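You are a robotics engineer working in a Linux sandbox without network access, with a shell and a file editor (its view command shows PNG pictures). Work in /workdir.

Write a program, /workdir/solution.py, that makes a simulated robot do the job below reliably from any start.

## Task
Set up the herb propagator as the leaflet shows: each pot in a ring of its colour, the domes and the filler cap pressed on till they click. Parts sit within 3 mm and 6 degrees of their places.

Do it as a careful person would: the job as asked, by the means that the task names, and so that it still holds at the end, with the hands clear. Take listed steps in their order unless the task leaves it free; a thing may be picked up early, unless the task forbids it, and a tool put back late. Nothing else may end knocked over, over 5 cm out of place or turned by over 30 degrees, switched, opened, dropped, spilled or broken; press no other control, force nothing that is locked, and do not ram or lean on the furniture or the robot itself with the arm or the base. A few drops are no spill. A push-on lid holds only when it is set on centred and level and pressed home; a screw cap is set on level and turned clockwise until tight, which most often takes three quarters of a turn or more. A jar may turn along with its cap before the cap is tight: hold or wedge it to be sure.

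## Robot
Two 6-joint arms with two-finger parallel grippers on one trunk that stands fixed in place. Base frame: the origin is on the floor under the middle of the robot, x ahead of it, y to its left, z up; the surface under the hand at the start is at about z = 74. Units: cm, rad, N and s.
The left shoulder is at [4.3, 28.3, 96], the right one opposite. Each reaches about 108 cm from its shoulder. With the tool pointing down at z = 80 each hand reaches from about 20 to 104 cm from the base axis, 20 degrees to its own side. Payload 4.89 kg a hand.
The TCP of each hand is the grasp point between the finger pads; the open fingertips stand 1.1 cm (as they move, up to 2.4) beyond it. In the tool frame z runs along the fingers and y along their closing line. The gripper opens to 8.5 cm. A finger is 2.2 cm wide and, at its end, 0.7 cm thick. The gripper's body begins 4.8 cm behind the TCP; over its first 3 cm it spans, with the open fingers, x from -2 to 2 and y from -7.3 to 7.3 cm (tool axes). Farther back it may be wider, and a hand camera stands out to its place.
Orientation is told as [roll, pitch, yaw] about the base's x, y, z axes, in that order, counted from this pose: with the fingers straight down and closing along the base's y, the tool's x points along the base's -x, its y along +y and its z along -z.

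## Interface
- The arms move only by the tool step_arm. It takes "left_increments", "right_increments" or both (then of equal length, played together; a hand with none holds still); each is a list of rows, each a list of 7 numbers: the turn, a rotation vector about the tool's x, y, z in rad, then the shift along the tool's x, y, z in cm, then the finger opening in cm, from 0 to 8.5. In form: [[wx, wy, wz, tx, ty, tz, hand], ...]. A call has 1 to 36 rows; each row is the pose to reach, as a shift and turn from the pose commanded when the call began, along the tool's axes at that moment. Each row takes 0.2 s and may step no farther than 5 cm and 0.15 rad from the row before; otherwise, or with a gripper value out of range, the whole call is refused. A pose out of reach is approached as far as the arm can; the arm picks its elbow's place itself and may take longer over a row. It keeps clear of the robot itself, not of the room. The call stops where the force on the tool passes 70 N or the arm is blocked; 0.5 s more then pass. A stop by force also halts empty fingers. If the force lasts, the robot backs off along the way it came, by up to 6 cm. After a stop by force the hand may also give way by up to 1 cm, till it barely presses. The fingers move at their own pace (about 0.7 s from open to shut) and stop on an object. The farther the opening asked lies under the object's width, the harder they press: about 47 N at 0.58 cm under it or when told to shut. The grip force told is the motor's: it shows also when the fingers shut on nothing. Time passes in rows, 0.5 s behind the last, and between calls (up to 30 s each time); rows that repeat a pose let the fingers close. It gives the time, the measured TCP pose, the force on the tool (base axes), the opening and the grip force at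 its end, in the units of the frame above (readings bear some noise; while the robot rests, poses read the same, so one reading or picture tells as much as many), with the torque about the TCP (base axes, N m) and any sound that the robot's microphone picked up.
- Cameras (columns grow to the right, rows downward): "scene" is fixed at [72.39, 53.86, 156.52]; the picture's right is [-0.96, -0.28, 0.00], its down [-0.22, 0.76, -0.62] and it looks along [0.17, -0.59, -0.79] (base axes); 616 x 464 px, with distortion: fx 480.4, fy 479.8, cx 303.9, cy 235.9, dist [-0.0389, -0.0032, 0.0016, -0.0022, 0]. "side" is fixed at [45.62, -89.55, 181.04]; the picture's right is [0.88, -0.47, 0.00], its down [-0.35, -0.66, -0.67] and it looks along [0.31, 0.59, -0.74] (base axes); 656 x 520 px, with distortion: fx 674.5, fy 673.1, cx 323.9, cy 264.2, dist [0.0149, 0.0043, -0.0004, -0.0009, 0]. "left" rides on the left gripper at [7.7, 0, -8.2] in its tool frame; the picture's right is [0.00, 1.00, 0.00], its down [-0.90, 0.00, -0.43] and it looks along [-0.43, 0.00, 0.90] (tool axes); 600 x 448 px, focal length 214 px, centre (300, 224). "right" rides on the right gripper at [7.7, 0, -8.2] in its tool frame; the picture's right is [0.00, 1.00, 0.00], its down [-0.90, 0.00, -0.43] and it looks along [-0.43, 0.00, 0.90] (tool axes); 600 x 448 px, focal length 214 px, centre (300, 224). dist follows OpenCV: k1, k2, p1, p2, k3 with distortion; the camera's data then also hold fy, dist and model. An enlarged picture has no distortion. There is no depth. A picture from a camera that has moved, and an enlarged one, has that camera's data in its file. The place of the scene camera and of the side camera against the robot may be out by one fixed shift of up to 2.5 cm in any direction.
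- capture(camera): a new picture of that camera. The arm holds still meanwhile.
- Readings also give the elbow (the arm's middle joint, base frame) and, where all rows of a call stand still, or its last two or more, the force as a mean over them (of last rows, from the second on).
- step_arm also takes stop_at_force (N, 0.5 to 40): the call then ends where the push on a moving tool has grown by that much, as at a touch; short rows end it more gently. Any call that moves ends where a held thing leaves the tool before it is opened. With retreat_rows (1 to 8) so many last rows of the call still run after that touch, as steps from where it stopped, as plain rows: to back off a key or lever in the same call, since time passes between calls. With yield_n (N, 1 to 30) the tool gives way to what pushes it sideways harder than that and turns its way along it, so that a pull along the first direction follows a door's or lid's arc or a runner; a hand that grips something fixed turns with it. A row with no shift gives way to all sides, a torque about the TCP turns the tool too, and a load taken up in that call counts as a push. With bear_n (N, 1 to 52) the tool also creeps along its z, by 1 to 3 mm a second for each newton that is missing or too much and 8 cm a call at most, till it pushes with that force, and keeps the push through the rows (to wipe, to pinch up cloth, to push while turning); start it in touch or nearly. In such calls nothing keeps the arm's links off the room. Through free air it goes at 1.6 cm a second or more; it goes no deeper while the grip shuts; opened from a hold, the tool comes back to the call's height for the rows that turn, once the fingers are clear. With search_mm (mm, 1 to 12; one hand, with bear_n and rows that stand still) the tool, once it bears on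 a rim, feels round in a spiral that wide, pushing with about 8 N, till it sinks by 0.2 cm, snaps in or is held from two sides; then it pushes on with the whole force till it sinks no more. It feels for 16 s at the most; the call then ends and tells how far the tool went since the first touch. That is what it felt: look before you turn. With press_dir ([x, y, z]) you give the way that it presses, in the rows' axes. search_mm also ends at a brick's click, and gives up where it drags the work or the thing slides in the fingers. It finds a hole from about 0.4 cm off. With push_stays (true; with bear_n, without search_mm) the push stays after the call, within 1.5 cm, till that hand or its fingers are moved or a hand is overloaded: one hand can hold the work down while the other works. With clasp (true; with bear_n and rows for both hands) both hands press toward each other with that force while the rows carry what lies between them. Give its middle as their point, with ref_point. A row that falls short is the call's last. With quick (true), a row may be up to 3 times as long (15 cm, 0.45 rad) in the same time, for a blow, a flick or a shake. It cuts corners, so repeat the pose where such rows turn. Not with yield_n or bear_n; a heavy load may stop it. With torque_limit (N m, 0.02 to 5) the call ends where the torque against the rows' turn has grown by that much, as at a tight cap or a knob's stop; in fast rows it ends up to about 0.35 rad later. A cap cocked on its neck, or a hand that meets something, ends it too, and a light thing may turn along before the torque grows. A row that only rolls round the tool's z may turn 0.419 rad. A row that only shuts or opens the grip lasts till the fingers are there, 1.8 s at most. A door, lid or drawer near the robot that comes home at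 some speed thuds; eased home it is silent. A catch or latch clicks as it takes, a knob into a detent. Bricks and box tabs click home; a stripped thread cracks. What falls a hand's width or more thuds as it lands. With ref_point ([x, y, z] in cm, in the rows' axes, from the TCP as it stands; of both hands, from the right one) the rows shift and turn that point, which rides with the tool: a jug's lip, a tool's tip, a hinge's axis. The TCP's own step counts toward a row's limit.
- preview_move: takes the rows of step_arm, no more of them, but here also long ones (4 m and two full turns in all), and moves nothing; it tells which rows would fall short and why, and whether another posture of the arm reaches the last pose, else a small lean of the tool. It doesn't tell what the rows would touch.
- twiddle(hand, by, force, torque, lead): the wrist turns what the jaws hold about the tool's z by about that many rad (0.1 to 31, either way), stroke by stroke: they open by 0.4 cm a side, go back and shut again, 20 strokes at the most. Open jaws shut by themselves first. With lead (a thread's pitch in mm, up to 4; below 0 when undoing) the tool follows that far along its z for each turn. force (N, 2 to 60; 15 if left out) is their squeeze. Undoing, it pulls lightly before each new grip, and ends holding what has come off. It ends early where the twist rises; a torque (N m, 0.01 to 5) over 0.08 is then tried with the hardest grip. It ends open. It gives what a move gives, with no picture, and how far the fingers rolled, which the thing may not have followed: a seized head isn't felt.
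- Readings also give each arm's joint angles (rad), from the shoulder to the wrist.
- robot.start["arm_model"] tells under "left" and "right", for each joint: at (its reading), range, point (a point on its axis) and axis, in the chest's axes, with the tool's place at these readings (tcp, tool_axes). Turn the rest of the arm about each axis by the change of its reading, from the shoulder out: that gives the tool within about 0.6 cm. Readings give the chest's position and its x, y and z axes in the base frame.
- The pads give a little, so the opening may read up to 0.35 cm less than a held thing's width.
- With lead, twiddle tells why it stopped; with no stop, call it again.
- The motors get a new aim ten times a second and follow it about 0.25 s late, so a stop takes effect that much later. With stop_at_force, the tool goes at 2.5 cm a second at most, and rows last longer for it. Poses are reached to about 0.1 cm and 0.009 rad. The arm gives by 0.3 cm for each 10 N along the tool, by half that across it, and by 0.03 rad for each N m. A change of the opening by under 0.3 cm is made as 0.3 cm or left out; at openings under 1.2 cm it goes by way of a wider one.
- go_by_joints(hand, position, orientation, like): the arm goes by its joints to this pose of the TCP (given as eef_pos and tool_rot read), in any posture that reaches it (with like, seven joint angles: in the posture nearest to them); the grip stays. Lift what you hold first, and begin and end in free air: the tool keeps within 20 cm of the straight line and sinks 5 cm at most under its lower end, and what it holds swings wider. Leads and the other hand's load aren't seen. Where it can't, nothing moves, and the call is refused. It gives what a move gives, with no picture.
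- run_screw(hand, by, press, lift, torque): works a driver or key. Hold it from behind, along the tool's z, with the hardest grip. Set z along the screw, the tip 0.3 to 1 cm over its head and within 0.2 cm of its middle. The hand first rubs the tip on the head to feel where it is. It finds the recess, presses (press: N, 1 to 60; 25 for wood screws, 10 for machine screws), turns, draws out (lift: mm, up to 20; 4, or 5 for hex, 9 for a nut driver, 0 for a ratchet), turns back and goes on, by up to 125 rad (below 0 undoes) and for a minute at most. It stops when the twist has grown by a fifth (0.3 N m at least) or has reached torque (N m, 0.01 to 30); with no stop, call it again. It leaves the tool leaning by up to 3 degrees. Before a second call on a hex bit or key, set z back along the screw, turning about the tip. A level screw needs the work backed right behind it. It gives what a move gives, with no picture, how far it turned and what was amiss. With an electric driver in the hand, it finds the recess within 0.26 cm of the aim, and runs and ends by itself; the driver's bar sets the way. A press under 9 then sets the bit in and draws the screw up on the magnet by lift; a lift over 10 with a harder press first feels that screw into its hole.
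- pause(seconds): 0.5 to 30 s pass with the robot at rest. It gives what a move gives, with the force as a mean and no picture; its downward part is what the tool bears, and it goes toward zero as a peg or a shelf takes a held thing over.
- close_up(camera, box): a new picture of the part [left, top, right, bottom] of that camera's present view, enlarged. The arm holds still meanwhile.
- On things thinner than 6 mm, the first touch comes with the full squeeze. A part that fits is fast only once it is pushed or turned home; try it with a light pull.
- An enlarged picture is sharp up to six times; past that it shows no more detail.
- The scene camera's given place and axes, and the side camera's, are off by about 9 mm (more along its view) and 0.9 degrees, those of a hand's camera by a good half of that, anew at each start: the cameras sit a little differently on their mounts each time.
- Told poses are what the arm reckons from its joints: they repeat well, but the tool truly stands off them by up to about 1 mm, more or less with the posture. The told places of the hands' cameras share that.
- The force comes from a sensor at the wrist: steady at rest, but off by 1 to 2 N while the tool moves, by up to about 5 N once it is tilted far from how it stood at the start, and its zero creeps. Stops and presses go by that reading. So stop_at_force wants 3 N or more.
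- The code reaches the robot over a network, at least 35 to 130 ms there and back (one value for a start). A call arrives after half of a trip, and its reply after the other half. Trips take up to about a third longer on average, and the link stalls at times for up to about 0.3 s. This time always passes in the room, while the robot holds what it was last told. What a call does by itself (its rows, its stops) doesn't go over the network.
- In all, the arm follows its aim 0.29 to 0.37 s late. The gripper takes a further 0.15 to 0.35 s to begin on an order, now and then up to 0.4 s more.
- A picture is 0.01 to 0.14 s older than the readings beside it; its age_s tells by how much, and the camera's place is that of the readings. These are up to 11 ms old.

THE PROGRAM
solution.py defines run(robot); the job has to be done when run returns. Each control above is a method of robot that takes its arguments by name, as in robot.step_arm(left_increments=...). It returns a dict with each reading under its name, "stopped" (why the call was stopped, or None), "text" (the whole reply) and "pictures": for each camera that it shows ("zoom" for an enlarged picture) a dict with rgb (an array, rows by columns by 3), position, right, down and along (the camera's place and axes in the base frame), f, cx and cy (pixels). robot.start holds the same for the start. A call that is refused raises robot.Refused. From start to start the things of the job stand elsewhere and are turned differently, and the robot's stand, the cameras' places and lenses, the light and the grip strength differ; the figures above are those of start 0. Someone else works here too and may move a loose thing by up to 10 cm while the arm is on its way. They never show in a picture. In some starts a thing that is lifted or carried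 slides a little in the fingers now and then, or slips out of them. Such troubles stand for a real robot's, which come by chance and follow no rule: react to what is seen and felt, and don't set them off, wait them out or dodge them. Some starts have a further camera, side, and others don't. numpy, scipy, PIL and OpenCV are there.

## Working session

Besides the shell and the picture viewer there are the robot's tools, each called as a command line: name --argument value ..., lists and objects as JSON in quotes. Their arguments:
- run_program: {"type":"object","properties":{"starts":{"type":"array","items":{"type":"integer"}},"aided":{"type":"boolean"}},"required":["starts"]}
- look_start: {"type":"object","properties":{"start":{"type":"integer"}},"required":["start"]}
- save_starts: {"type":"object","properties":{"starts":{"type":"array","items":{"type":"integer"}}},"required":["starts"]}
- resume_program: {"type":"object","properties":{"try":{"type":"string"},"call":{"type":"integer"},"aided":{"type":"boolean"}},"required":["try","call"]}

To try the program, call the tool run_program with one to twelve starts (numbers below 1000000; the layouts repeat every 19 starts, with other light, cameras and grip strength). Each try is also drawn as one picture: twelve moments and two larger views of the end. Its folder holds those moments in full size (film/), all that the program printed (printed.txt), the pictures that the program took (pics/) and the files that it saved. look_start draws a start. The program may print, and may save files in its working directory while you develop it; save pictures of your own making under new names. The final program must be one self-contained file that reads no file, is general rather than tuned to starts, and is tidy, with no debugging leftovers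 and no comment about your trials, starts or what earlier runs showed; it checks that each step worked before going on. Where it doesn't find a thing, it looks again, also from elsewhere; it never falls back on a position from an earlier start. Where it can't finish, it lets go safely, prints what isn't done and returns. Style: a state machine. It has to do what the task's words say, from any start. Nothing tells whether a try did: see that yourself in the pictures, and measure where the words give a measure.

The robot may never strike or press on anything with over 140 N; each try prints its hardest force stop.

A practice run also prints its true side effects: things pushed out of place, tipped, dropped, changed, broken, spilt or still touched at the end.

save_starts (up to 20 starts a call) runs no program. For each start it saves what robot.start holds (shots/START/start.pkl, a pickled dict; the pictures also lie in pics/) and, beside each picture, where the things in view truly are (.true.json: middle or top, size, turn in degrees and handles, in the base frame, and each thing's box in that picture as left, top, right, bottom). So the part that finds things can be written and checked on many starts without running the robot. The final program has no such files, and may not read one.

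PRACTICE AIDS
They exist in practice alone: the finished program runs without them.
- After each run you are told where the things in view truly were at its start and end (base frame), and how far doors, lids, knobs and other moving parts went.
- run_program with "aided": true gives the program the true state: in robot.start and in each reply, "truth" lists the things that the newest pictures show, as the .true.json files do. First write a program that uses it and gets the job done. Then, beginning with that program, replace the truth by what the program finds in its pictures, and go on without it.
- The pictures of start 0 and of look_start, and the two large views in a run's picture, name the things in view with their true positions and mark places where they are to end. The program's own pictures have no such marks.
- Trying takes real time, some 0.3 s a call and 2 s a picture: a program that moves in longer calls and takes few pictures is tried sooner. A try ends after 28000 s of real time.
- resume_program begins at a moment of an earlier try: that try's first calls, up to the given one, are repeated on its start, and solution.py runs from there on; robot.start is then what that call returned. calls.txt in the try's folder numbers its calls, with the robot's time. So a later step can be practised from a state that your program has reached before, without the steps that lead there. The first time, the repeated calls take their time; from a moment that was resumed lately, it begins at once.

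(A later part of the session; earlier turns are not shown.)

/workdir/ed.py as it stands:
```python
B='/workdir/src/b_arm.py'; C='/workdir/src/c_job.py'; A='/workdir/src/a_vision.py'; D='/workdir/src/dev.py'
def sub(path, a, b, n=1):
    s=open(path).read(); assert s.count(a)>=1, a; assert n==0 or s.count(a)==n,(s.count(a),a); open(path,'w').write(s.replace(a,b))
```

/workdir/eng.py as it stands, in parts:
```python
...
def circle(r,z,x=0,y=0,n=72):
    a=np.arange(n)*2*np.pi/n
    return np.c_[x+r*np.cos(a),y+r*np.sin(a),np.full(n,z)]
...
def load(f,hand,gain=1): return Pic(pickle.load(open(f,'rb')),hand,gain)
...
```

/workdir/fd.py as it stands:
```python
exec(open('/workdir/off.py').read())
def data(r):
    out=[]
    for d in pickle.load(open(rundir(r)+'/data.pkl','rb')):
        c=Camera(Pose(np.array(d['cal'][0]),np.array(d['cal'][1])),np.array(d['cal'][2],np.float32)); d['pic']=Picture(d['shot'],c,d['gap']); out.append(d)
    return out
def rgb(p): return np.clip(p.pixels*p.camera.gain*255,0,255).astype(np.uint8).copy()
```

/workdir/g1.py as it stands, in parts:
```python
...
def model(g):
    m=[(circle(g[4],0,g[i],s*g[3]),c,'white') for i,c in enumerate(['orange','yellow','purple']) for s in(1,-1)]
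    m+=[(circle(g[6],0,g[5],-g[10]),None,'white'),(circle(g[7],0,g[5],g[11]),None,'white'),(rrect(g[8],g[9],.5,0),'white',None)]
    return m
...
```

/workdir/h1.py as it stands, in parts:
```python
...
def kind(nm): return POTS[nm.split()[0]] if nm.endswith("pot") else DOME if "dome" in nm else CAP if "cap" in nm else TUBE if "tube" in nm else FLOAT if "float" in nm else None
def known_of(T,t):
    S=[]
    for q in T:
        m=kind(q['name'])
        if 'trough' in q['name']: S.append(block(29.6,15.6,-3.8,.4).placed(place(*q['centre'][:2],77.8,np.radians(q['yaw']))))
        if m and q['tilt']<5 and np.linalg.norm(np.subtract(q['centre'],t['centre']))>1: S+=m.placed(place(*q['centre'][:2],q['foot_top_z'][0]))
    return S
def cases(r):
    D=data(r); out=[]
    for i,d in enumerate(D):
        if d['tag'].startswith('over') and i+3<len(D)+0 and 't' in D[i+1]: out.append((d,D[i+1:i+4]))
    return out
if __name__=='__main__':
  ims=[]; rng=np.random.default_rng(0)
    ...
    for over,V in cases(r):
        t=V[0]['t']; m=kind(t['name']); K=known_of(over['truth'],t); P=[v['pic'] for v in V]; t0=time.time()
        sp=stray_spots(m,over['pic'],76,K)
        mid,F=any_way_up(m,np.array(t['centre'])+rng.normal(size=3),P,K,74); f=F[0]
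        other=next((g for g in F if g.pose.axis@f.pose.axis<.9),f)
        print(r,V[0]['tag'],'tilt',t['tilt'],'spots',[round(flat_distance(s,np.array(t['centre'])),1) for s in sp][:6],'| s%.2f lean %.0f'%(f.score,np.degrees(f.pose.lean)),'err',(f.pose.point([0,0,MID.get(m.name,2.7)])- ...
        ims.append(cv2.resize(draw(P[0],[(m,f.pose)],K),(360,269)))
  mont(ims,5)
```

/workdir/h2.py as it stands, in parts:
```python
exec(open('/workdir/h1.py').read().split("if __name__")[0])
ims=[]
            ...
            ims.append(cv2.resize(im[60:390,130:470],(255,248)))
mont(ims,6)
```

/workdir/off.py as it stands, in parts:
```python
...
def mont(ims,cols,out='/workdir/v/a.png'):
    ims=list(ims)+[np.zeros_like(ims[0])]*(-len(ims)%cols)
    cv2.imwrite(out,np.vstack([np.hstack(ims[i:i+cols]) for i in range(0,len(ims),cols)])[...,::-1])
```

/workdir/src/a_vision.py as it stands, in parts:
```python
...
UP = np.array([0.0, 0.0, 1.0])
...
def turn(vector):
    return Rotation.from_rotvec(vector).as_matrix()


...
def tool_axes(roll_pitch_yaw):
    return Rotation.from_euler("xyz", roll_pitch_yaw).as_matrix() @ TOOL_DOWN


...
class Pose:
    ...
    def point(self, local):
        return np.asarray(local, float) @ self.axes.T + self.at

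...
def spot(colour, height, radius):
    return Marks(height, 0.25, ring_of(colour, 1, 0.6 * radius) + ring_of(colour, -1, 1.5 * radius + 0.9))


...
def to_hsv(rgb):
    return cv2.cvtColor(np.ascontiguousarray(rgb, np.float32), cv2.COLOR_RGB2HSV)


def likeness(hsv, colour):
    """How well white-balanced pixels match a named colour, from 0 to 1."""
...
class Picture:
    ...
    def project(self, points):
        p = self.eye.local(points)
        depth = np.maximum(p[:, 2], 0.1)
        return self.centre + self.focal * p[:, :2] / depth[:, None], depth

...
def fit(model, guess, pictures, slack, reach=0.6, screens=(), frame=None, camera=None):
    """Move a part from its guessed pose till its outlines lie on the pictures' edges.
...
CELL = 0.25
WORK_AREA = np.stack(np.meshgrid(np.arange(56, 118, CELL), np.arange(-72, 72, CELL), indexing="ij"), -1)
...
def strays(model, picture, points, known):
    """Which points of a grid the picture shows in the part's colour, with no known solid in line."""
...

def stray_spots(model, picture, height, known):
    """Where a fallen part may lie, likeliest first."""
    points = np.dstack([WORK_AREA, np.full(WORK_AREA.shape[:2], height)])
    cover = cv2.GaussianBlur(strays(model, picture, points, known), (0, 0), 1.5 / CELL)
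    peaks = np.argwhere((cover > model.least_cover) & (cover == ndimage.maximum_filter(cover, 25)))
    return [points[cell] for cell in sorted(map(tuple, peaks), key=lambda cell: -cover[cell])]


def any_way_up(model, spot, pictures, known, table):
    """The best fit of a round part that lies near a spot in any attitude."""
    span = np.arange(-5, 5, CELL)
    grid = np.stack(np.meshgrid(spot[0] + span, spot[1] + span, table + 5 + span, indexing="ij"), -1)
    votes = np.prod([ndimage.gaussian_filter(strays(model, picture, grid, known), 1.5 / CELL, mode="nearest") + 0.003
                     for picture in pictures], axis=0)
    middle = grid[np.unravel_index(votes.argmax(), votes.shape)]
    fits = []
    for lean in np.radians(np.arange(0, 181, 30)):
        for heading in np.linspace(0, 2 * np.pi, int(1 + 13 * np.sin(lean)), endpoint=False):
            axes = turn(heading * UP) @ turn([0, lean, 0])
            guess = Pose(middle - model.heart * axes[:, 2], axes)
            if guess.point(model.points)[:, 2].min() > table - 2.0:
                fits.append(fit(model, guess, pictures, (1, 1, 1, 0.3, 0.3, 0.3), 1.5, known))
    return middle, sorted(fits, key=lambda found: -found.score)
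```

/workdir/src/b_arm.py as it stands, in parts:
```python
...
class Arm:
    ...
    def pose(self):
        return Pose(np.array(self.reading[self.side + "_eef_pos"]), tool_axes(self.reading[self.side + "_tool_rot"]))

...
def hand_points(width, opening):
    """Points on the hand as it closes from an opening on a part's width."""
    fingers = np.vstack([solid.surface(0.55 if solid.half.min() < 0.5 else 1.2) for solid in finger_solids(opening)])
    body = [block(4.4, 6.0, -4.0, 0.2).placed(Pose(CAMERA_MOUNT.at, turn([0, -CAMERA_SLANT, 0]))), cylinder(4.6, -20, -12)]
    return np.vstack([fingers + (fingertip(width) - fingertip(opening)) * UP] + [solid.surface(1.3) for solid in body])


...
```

View /workdir/v/a.png

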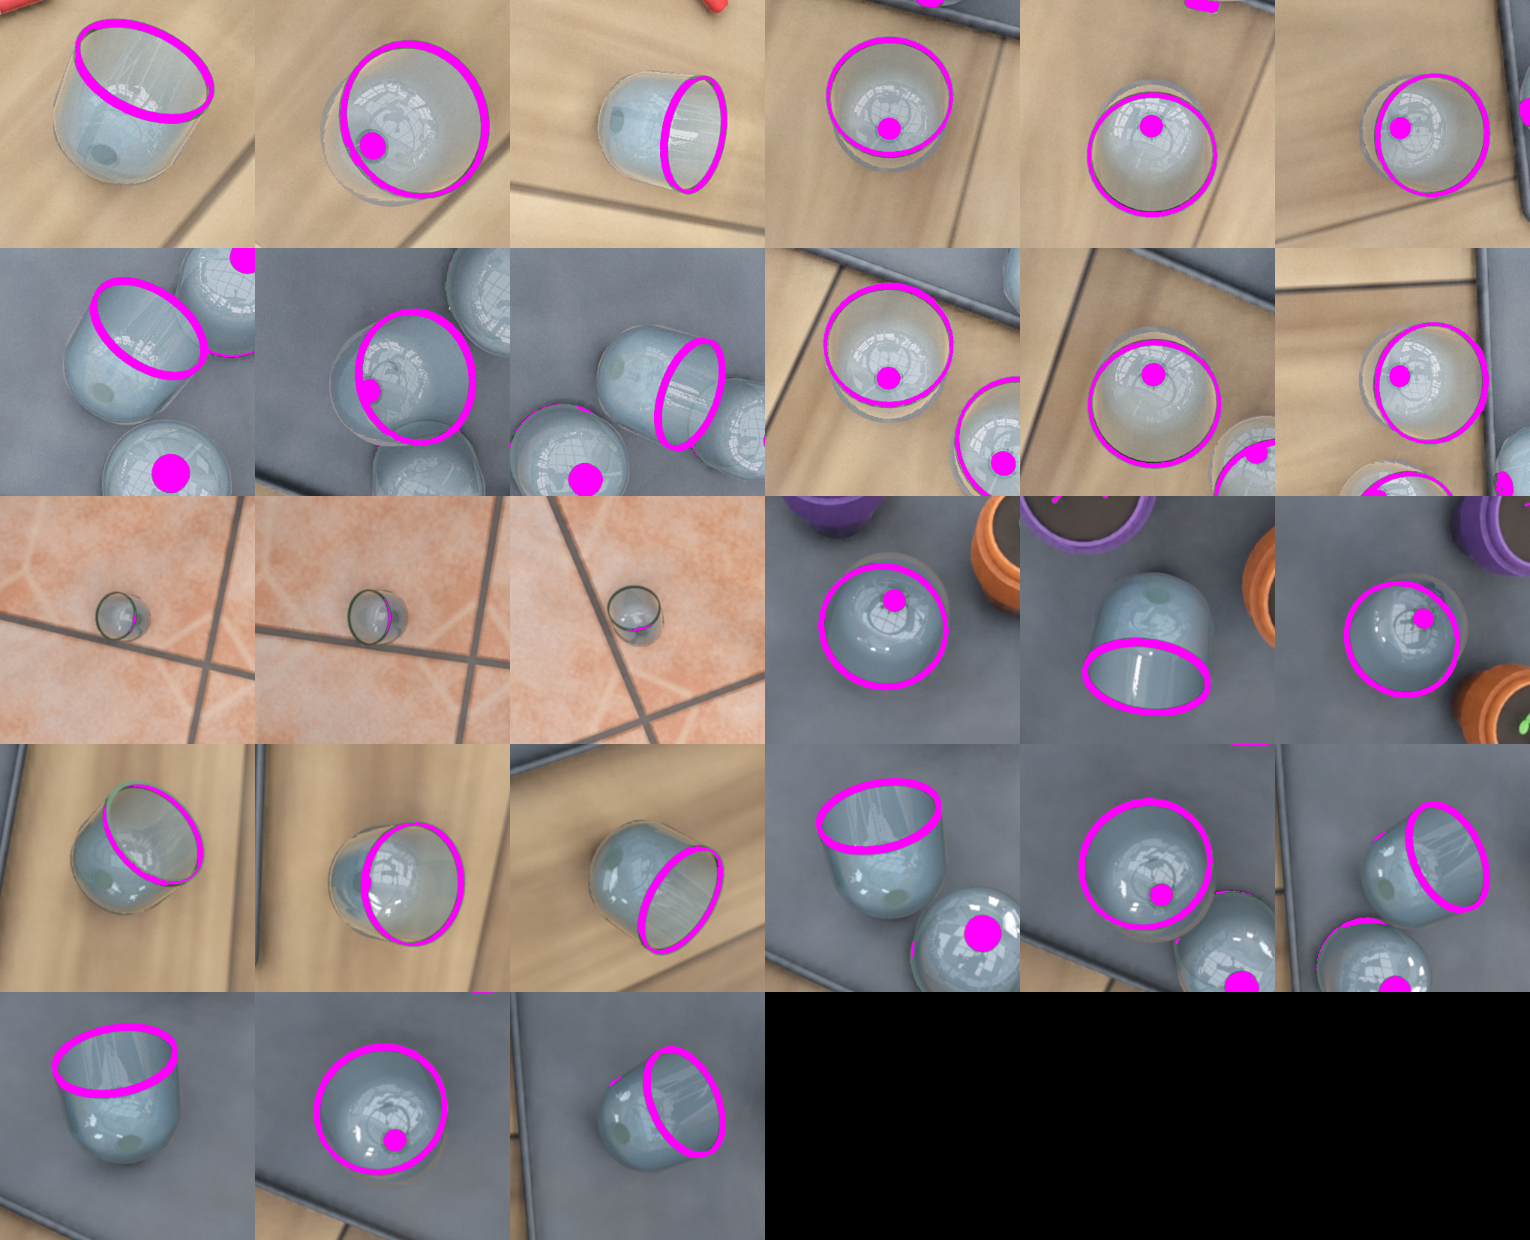

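```bash
cd /workdir && cat > /tmp/p3.py <<'E'
from ed import *
s=open(A).read(); i=s.index("def stray_spots")
s=s[:i]+'''def stray_spots(model, picture, height, known):
    """Where a fallen part may lie, likeliest first."""
    points = np.dstack([WORK_AREA, np.full(WORK_AREA.shape[:2], height)])
    cover = cv2.GaussianBlur(strays(model, picture, points, known), (0, 0), 1.5 / CELL)
    peaks = np.argwhere((cover > 0.025) & (cover == ndimage.maximum_filter(cover, 25)))
    return [points[cell] for cell in sorted(map(tuple, peaks), key=lambda cell: -cover[cell])]


def any_way_up(model, spot, pictures, known, table):
    """The best fit of a round part that lies within 5 cm of a spot, in any attitude."""
    span, heights = np.arange(-9, 9, CELL), np.arange(-4, 15, CELL)
    grid = np.stack(np.meshgrid(spot[0] + span, spot[1] + span, table + heights, indexing="ij"), -1)
    votes = ndimage.gaussian_filter(sum(strays(model, picture, grid, known) for picture in pictures), 1.0)
    cells = np.arange(votes.size).reshape(votes.shape)[16:-16:2, 16:-16:2, 16:-16:2].ravel()
    middles, strides = grid.reshape(-1, 3)[cells], np.array(votes.strides) // votes.itemsize
    coloured = np.vstack([outline.points[::6] for outline in model.outlines if outline.inside == model.colour])
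    middle, guesses = coloured.mean(0), []
    for lean in np.radians(np.arange(0, 181, 18)):
        for heading in np.linspace(0, 2 * np.pi, int(1 + 19 * np.sin(lean)), endpoint=False):
            axes = turn(heading * UP) @ turn([0, lean, 0])
            offsets = np.round((coloured - middle) @ axes.T / CELL).astype(int) @ strides
            score = votes.ravel()[cells[:, None] + offsets].mean(1)
            score *= middles[:, 2] + ((model.points - middle) @ axes[2]).min() > table - 1.0
            guesses.append((score.max(), Pose(middles[score.argmax()] - axes @ middle, axes)))
    guesses.sort(key=lambda guess: -guess[0])
    return sorted((fit(model, guess, pictures, (1, 1, 1, 0.3, 0.3, 0.3), 1.0, known) for _, guess in guesses[:50]), key=lambda found: -found.score)
'''
open(A,'w').write(s)
sub('h1.py',"mid,F=any","F=any")
sub('h1.py',"'vote',(mid-f.pose.point([0,0,m.heart])).round(1),","")
sub('h1.py',"P=[v['pic'] for v in V]; t0=time.time()","P=[v['pic'] for v in V]; t0=time.time()\n        if t['centre'][2]<70: continue")
sub('h1.py',"(360,269)","(280,209)")
sub('h1.py',"mont(ims,5)","mont(ims,6)")
E
PYTHONPATH=. python /tmp/p3.py; python h1.py 17_1 17_3 | sed 's/np.float64//g; s/[()]//g'
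```

```text
17_1 0 gauge tube tilt 95 spots [0.3] | s0.90 lean 93 err [0.01 0.02 0.06] n 8 50 next 0.70/86 4s
17_1 1 float tilt 90 spots [3.9] | s0.58 lean 90 err [ 0.1  -0.13 -0.24] n 2 50 next 0.43/78 4s
17_1 2 filler cap tilt 59 spots [0.2] | s0.94 lean 59 err [-0.    0.01  0.06] n 5 50 next 0.74/148 4s
17_1 3 dome tilt 145 spots [33.1, 32.1] | s0.97 lean 145 err [-0.06 -0.07 -0.02] n 9 50 next 0.37/156 3s
17_1 5 dome tilt 180 spots [28.8, 0.2] | s0.95 lean 179 err [-0.1  -0.03  0.05] n 8 50 next 0.59/145 3s
17_1 6 dome tilt 145 spots [47.7, 1.4, 15.8, 8.9] | s0.96 lean 145 err [-0.05 -0.07 -0.07] n 8 50 next 0.42/77 3s
17_1 7 dome tilt 180 spots [22.9, 10.8, 0.3, 7.1, 12.8, 5.9] | s0.94 lean 179 err [-0.1  -0.07  0.01] n 4 50 next 0.51/67 3s
17_1 8 orange pot tilt 75 spots [0.4, 37.8, 42.6] | s0.67 lean 75 err [-0.08 -0.06  0.  ] n 4 50 next 0.37/118 4s
17_1 9 orange pot tilt 75 spots [27.2, 0.5, 43.5, 39.8, 37.0] | s0.65 lean 75 err [-0.11 -0.03 -0.04] n 5 50 next 0.27/173 4s
17_3 0 gauge tube tilt 83 spots [0.5] | s0.86 lean 82 err [-0.06 -0.   -0.07] n 8 50 next 0.70/96 4s
17_3 1 float tilt 90 spots [3.8, 3.8] | s0.92 lean 90 err [-0.08  0.05 -0.01] n 2 50 next 0.51/99 4s
17_3 2 filler cap tilt 59 spots [0.2] | s0.95 lean 60 err [-0.01 -0.05 -0.  ] n 4 50 next 0.61/119 4s
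17_3 4 dome tilt 145 spots [18.0, 1.3] | s0.97 lean 146 err [0.01 0.03 0.  ] n 13 50 next 0.45/165 3s
17_3 5 dome tilt 145 spots [10.7, 24.9] | s0.92 lean 145 err [-0.02 -0.02 -0.01] n 8 50 next 0.36/137 3s
17_3 6 dome tilt 145 spots [47.3, 14.1, 10.4, 3.4] | s0.95 lean 145 err [-0.02  0.01 -0.03] n 10 50 next 0.34/164 3s
17_3 7 dome tilt 144 spots [13.0, 3.1, 25.0, 9.6] | s0.93 lean 145 err [ 0.06  0.12 -0.07] n 10 50 next 0.38/104 3s
17_3 8 orange pot tilt 90 spots [0.8, 31.0, 43.6, 30.8, 38.8, 31.3] | s0.63 lean 89 err [ 0.04  0.09 -0.01] n 6 50 next 0.37/128 4s
17_3 9 orange pot tilt 90 spots [10.8, 0.3, 49.4, 41.0, 23.1, 37.1] | s0.62 lean 90 err [ 0.09  0.07 -0.02] n 5 50 next 0.40/130 3s
17_3 10 purple pot tilt 75 spots [0.6] | s0.72 lean 74 err [0.   0.06 0.04] n 8 50 next 0.45/122 3s
```

View /workdir/v/a.png

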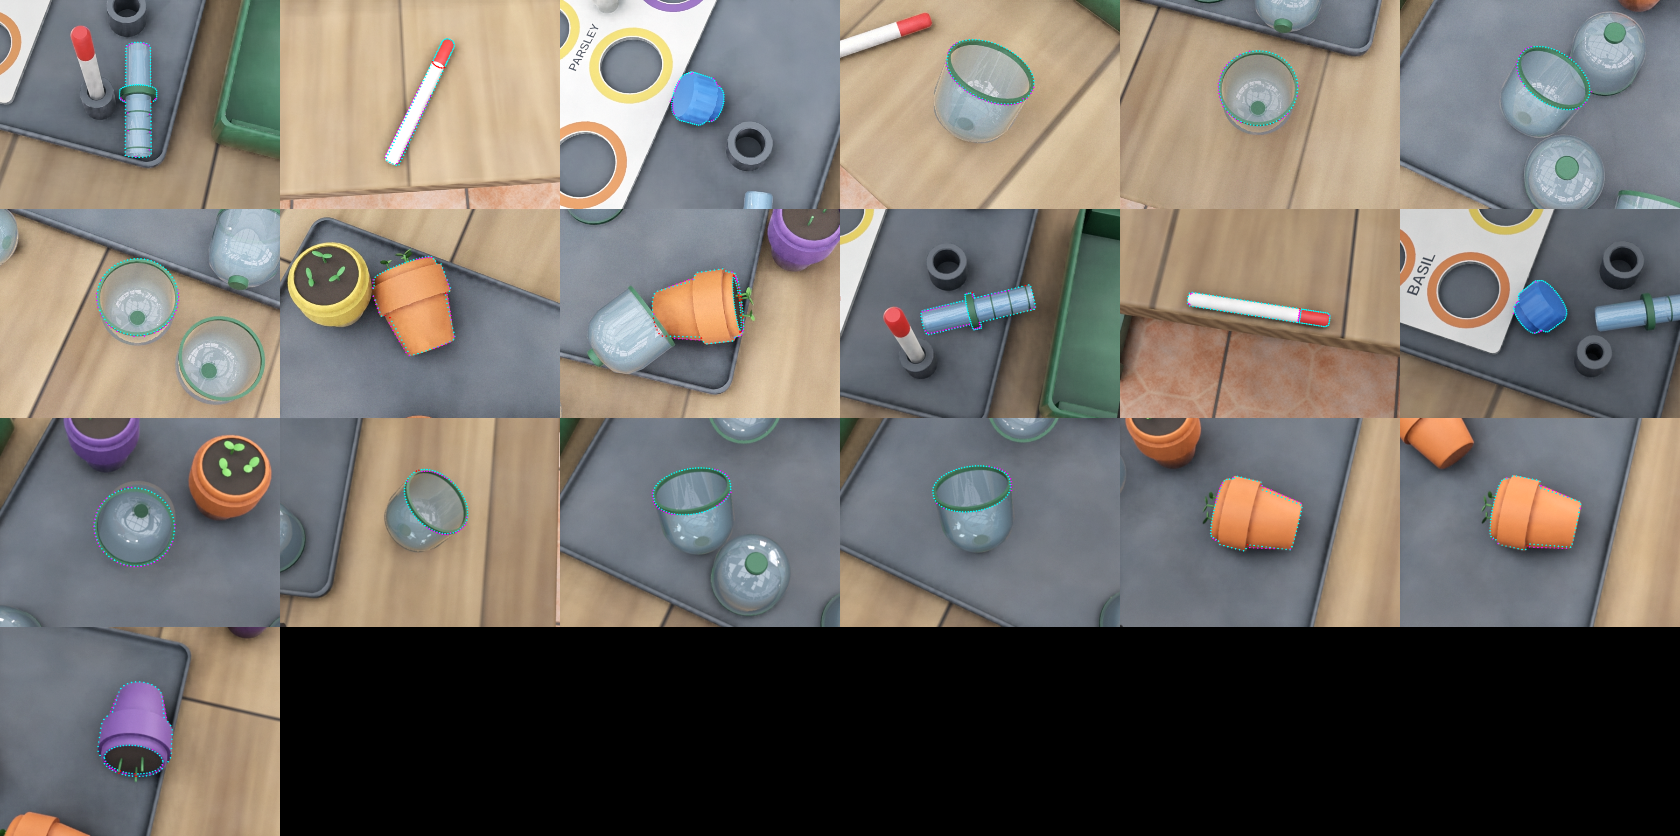

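```bash
cd /workdir && cat > h3.py <<'E'
exec(open('/workdir/h1.py').read().split("if __name__")[0])
ims=[]
for r,ks in (('17_1',('3 dome','6 dome','9 orange pot')),('17_3',('5 dome','6 dome','8 orange pot'))):
    for over,V in cases(r):
        if V[0]['tag'] not in ks: continue
        t=V[0]['t']; m=kind(t['name']); K=known_of(over['truth'],t); p=over['pic']; im=rgb(p)
        L=likeness(to_hsv(p.pixels*p.camera.gain),m.colour)>.5; im[L]=(255,0,255)
        for i,s in enumerate(stray_spots(m,p,76,K)):
            u=p.project(s[None])[0][0].astype(int).tolist(); cv2.circle(im,u,18,(0,255,255),1); cv2.putText(im,str(i),(u[0]+18,u[1]),0,.5,(0,255,255),1)
        cv2.circle(im,p.project(np.array([t['centre']]))[0][0].astype(int).tolist(),26,(255,0,0),1)
        ims.append(im)
mont(ims,3,'/workdir/v/b.png')
E
python h3.py
```

```text
(no output)
```

View /workdir/v/b.png

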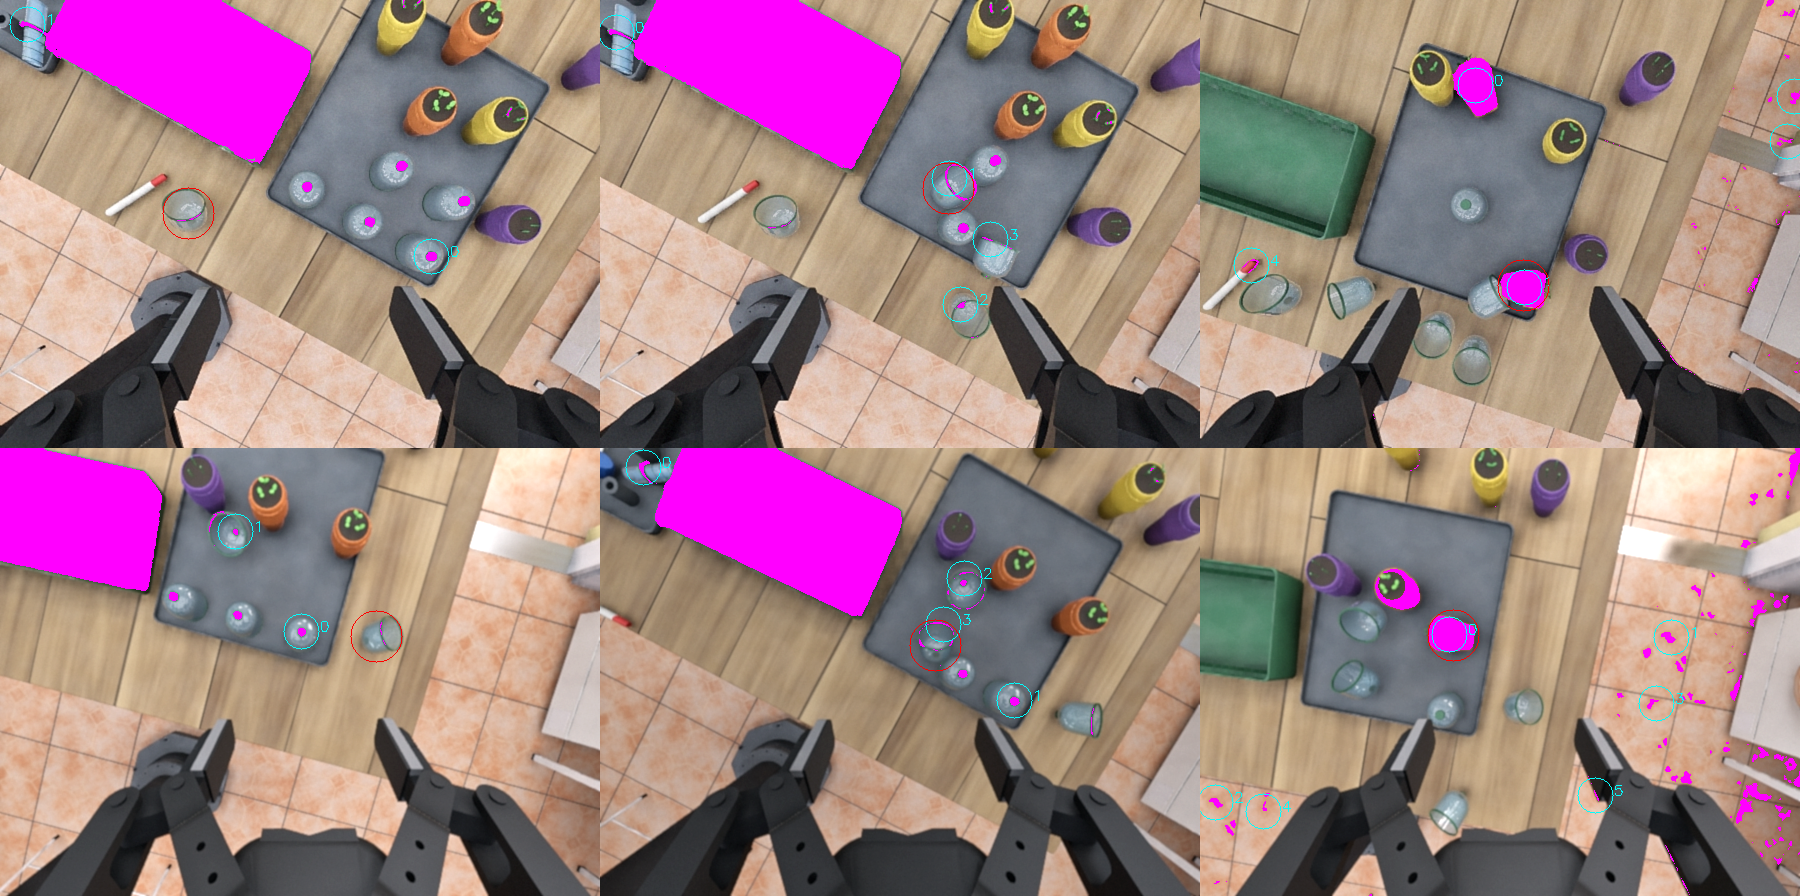

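```bash
cd /workdir && cat > h4.py <<'E'
exec(open('/workdir/off.py').read())
ims=[]
for n,c,h in ((0,'scene','left'),(1,'scene','right'),(1,'scene','left'),(2,'scene','left'),(0,'side','right'),(0,'side','left')):
    st=pickle.load(open(f'shots/{n}/start.pkl','rb')); p=st['pictures'][c]; T=Pose(np.array(st[h+'_eef_pos']),tool_axes(st[h+'_tool_rot']))
    R=np.column_stack([p['right'],p['down'],p['along']])
    def pr(P):
        q=(P-p['position'])@R; x=q[:,:2]/q[:,2:]; r=(x**2).sum(1,keepdims=True); d=p.get('dist',[0,0]); return x*(1+d[0]*r+d[1]*r*r)*p['f']+[p['cx'],p['cy']]
    uv=pr(T.point(hand_points(8,8))); c0=pr(T.point([[0,0,-9]]))[0]; S=3
    M=np.array([[S,0,250-S*c0[0]],[0,S,250-S*c0[1]]]); im=cv2.warpAffine(p['rgb'],M,(500,500),flags=cv2.INTER_CUBIC); im=np.clip((im/255.)**.6*255,0,255).astype(np.uint8)
    for u in (uv[::4]*S+M[:,2]).astype(int): cv2.circle(im,u.tolist(),1,(255,0,0),-1)
    ims.append(im)
mont(ims,3)
E
python h4.py
```

```text
(no output)
```

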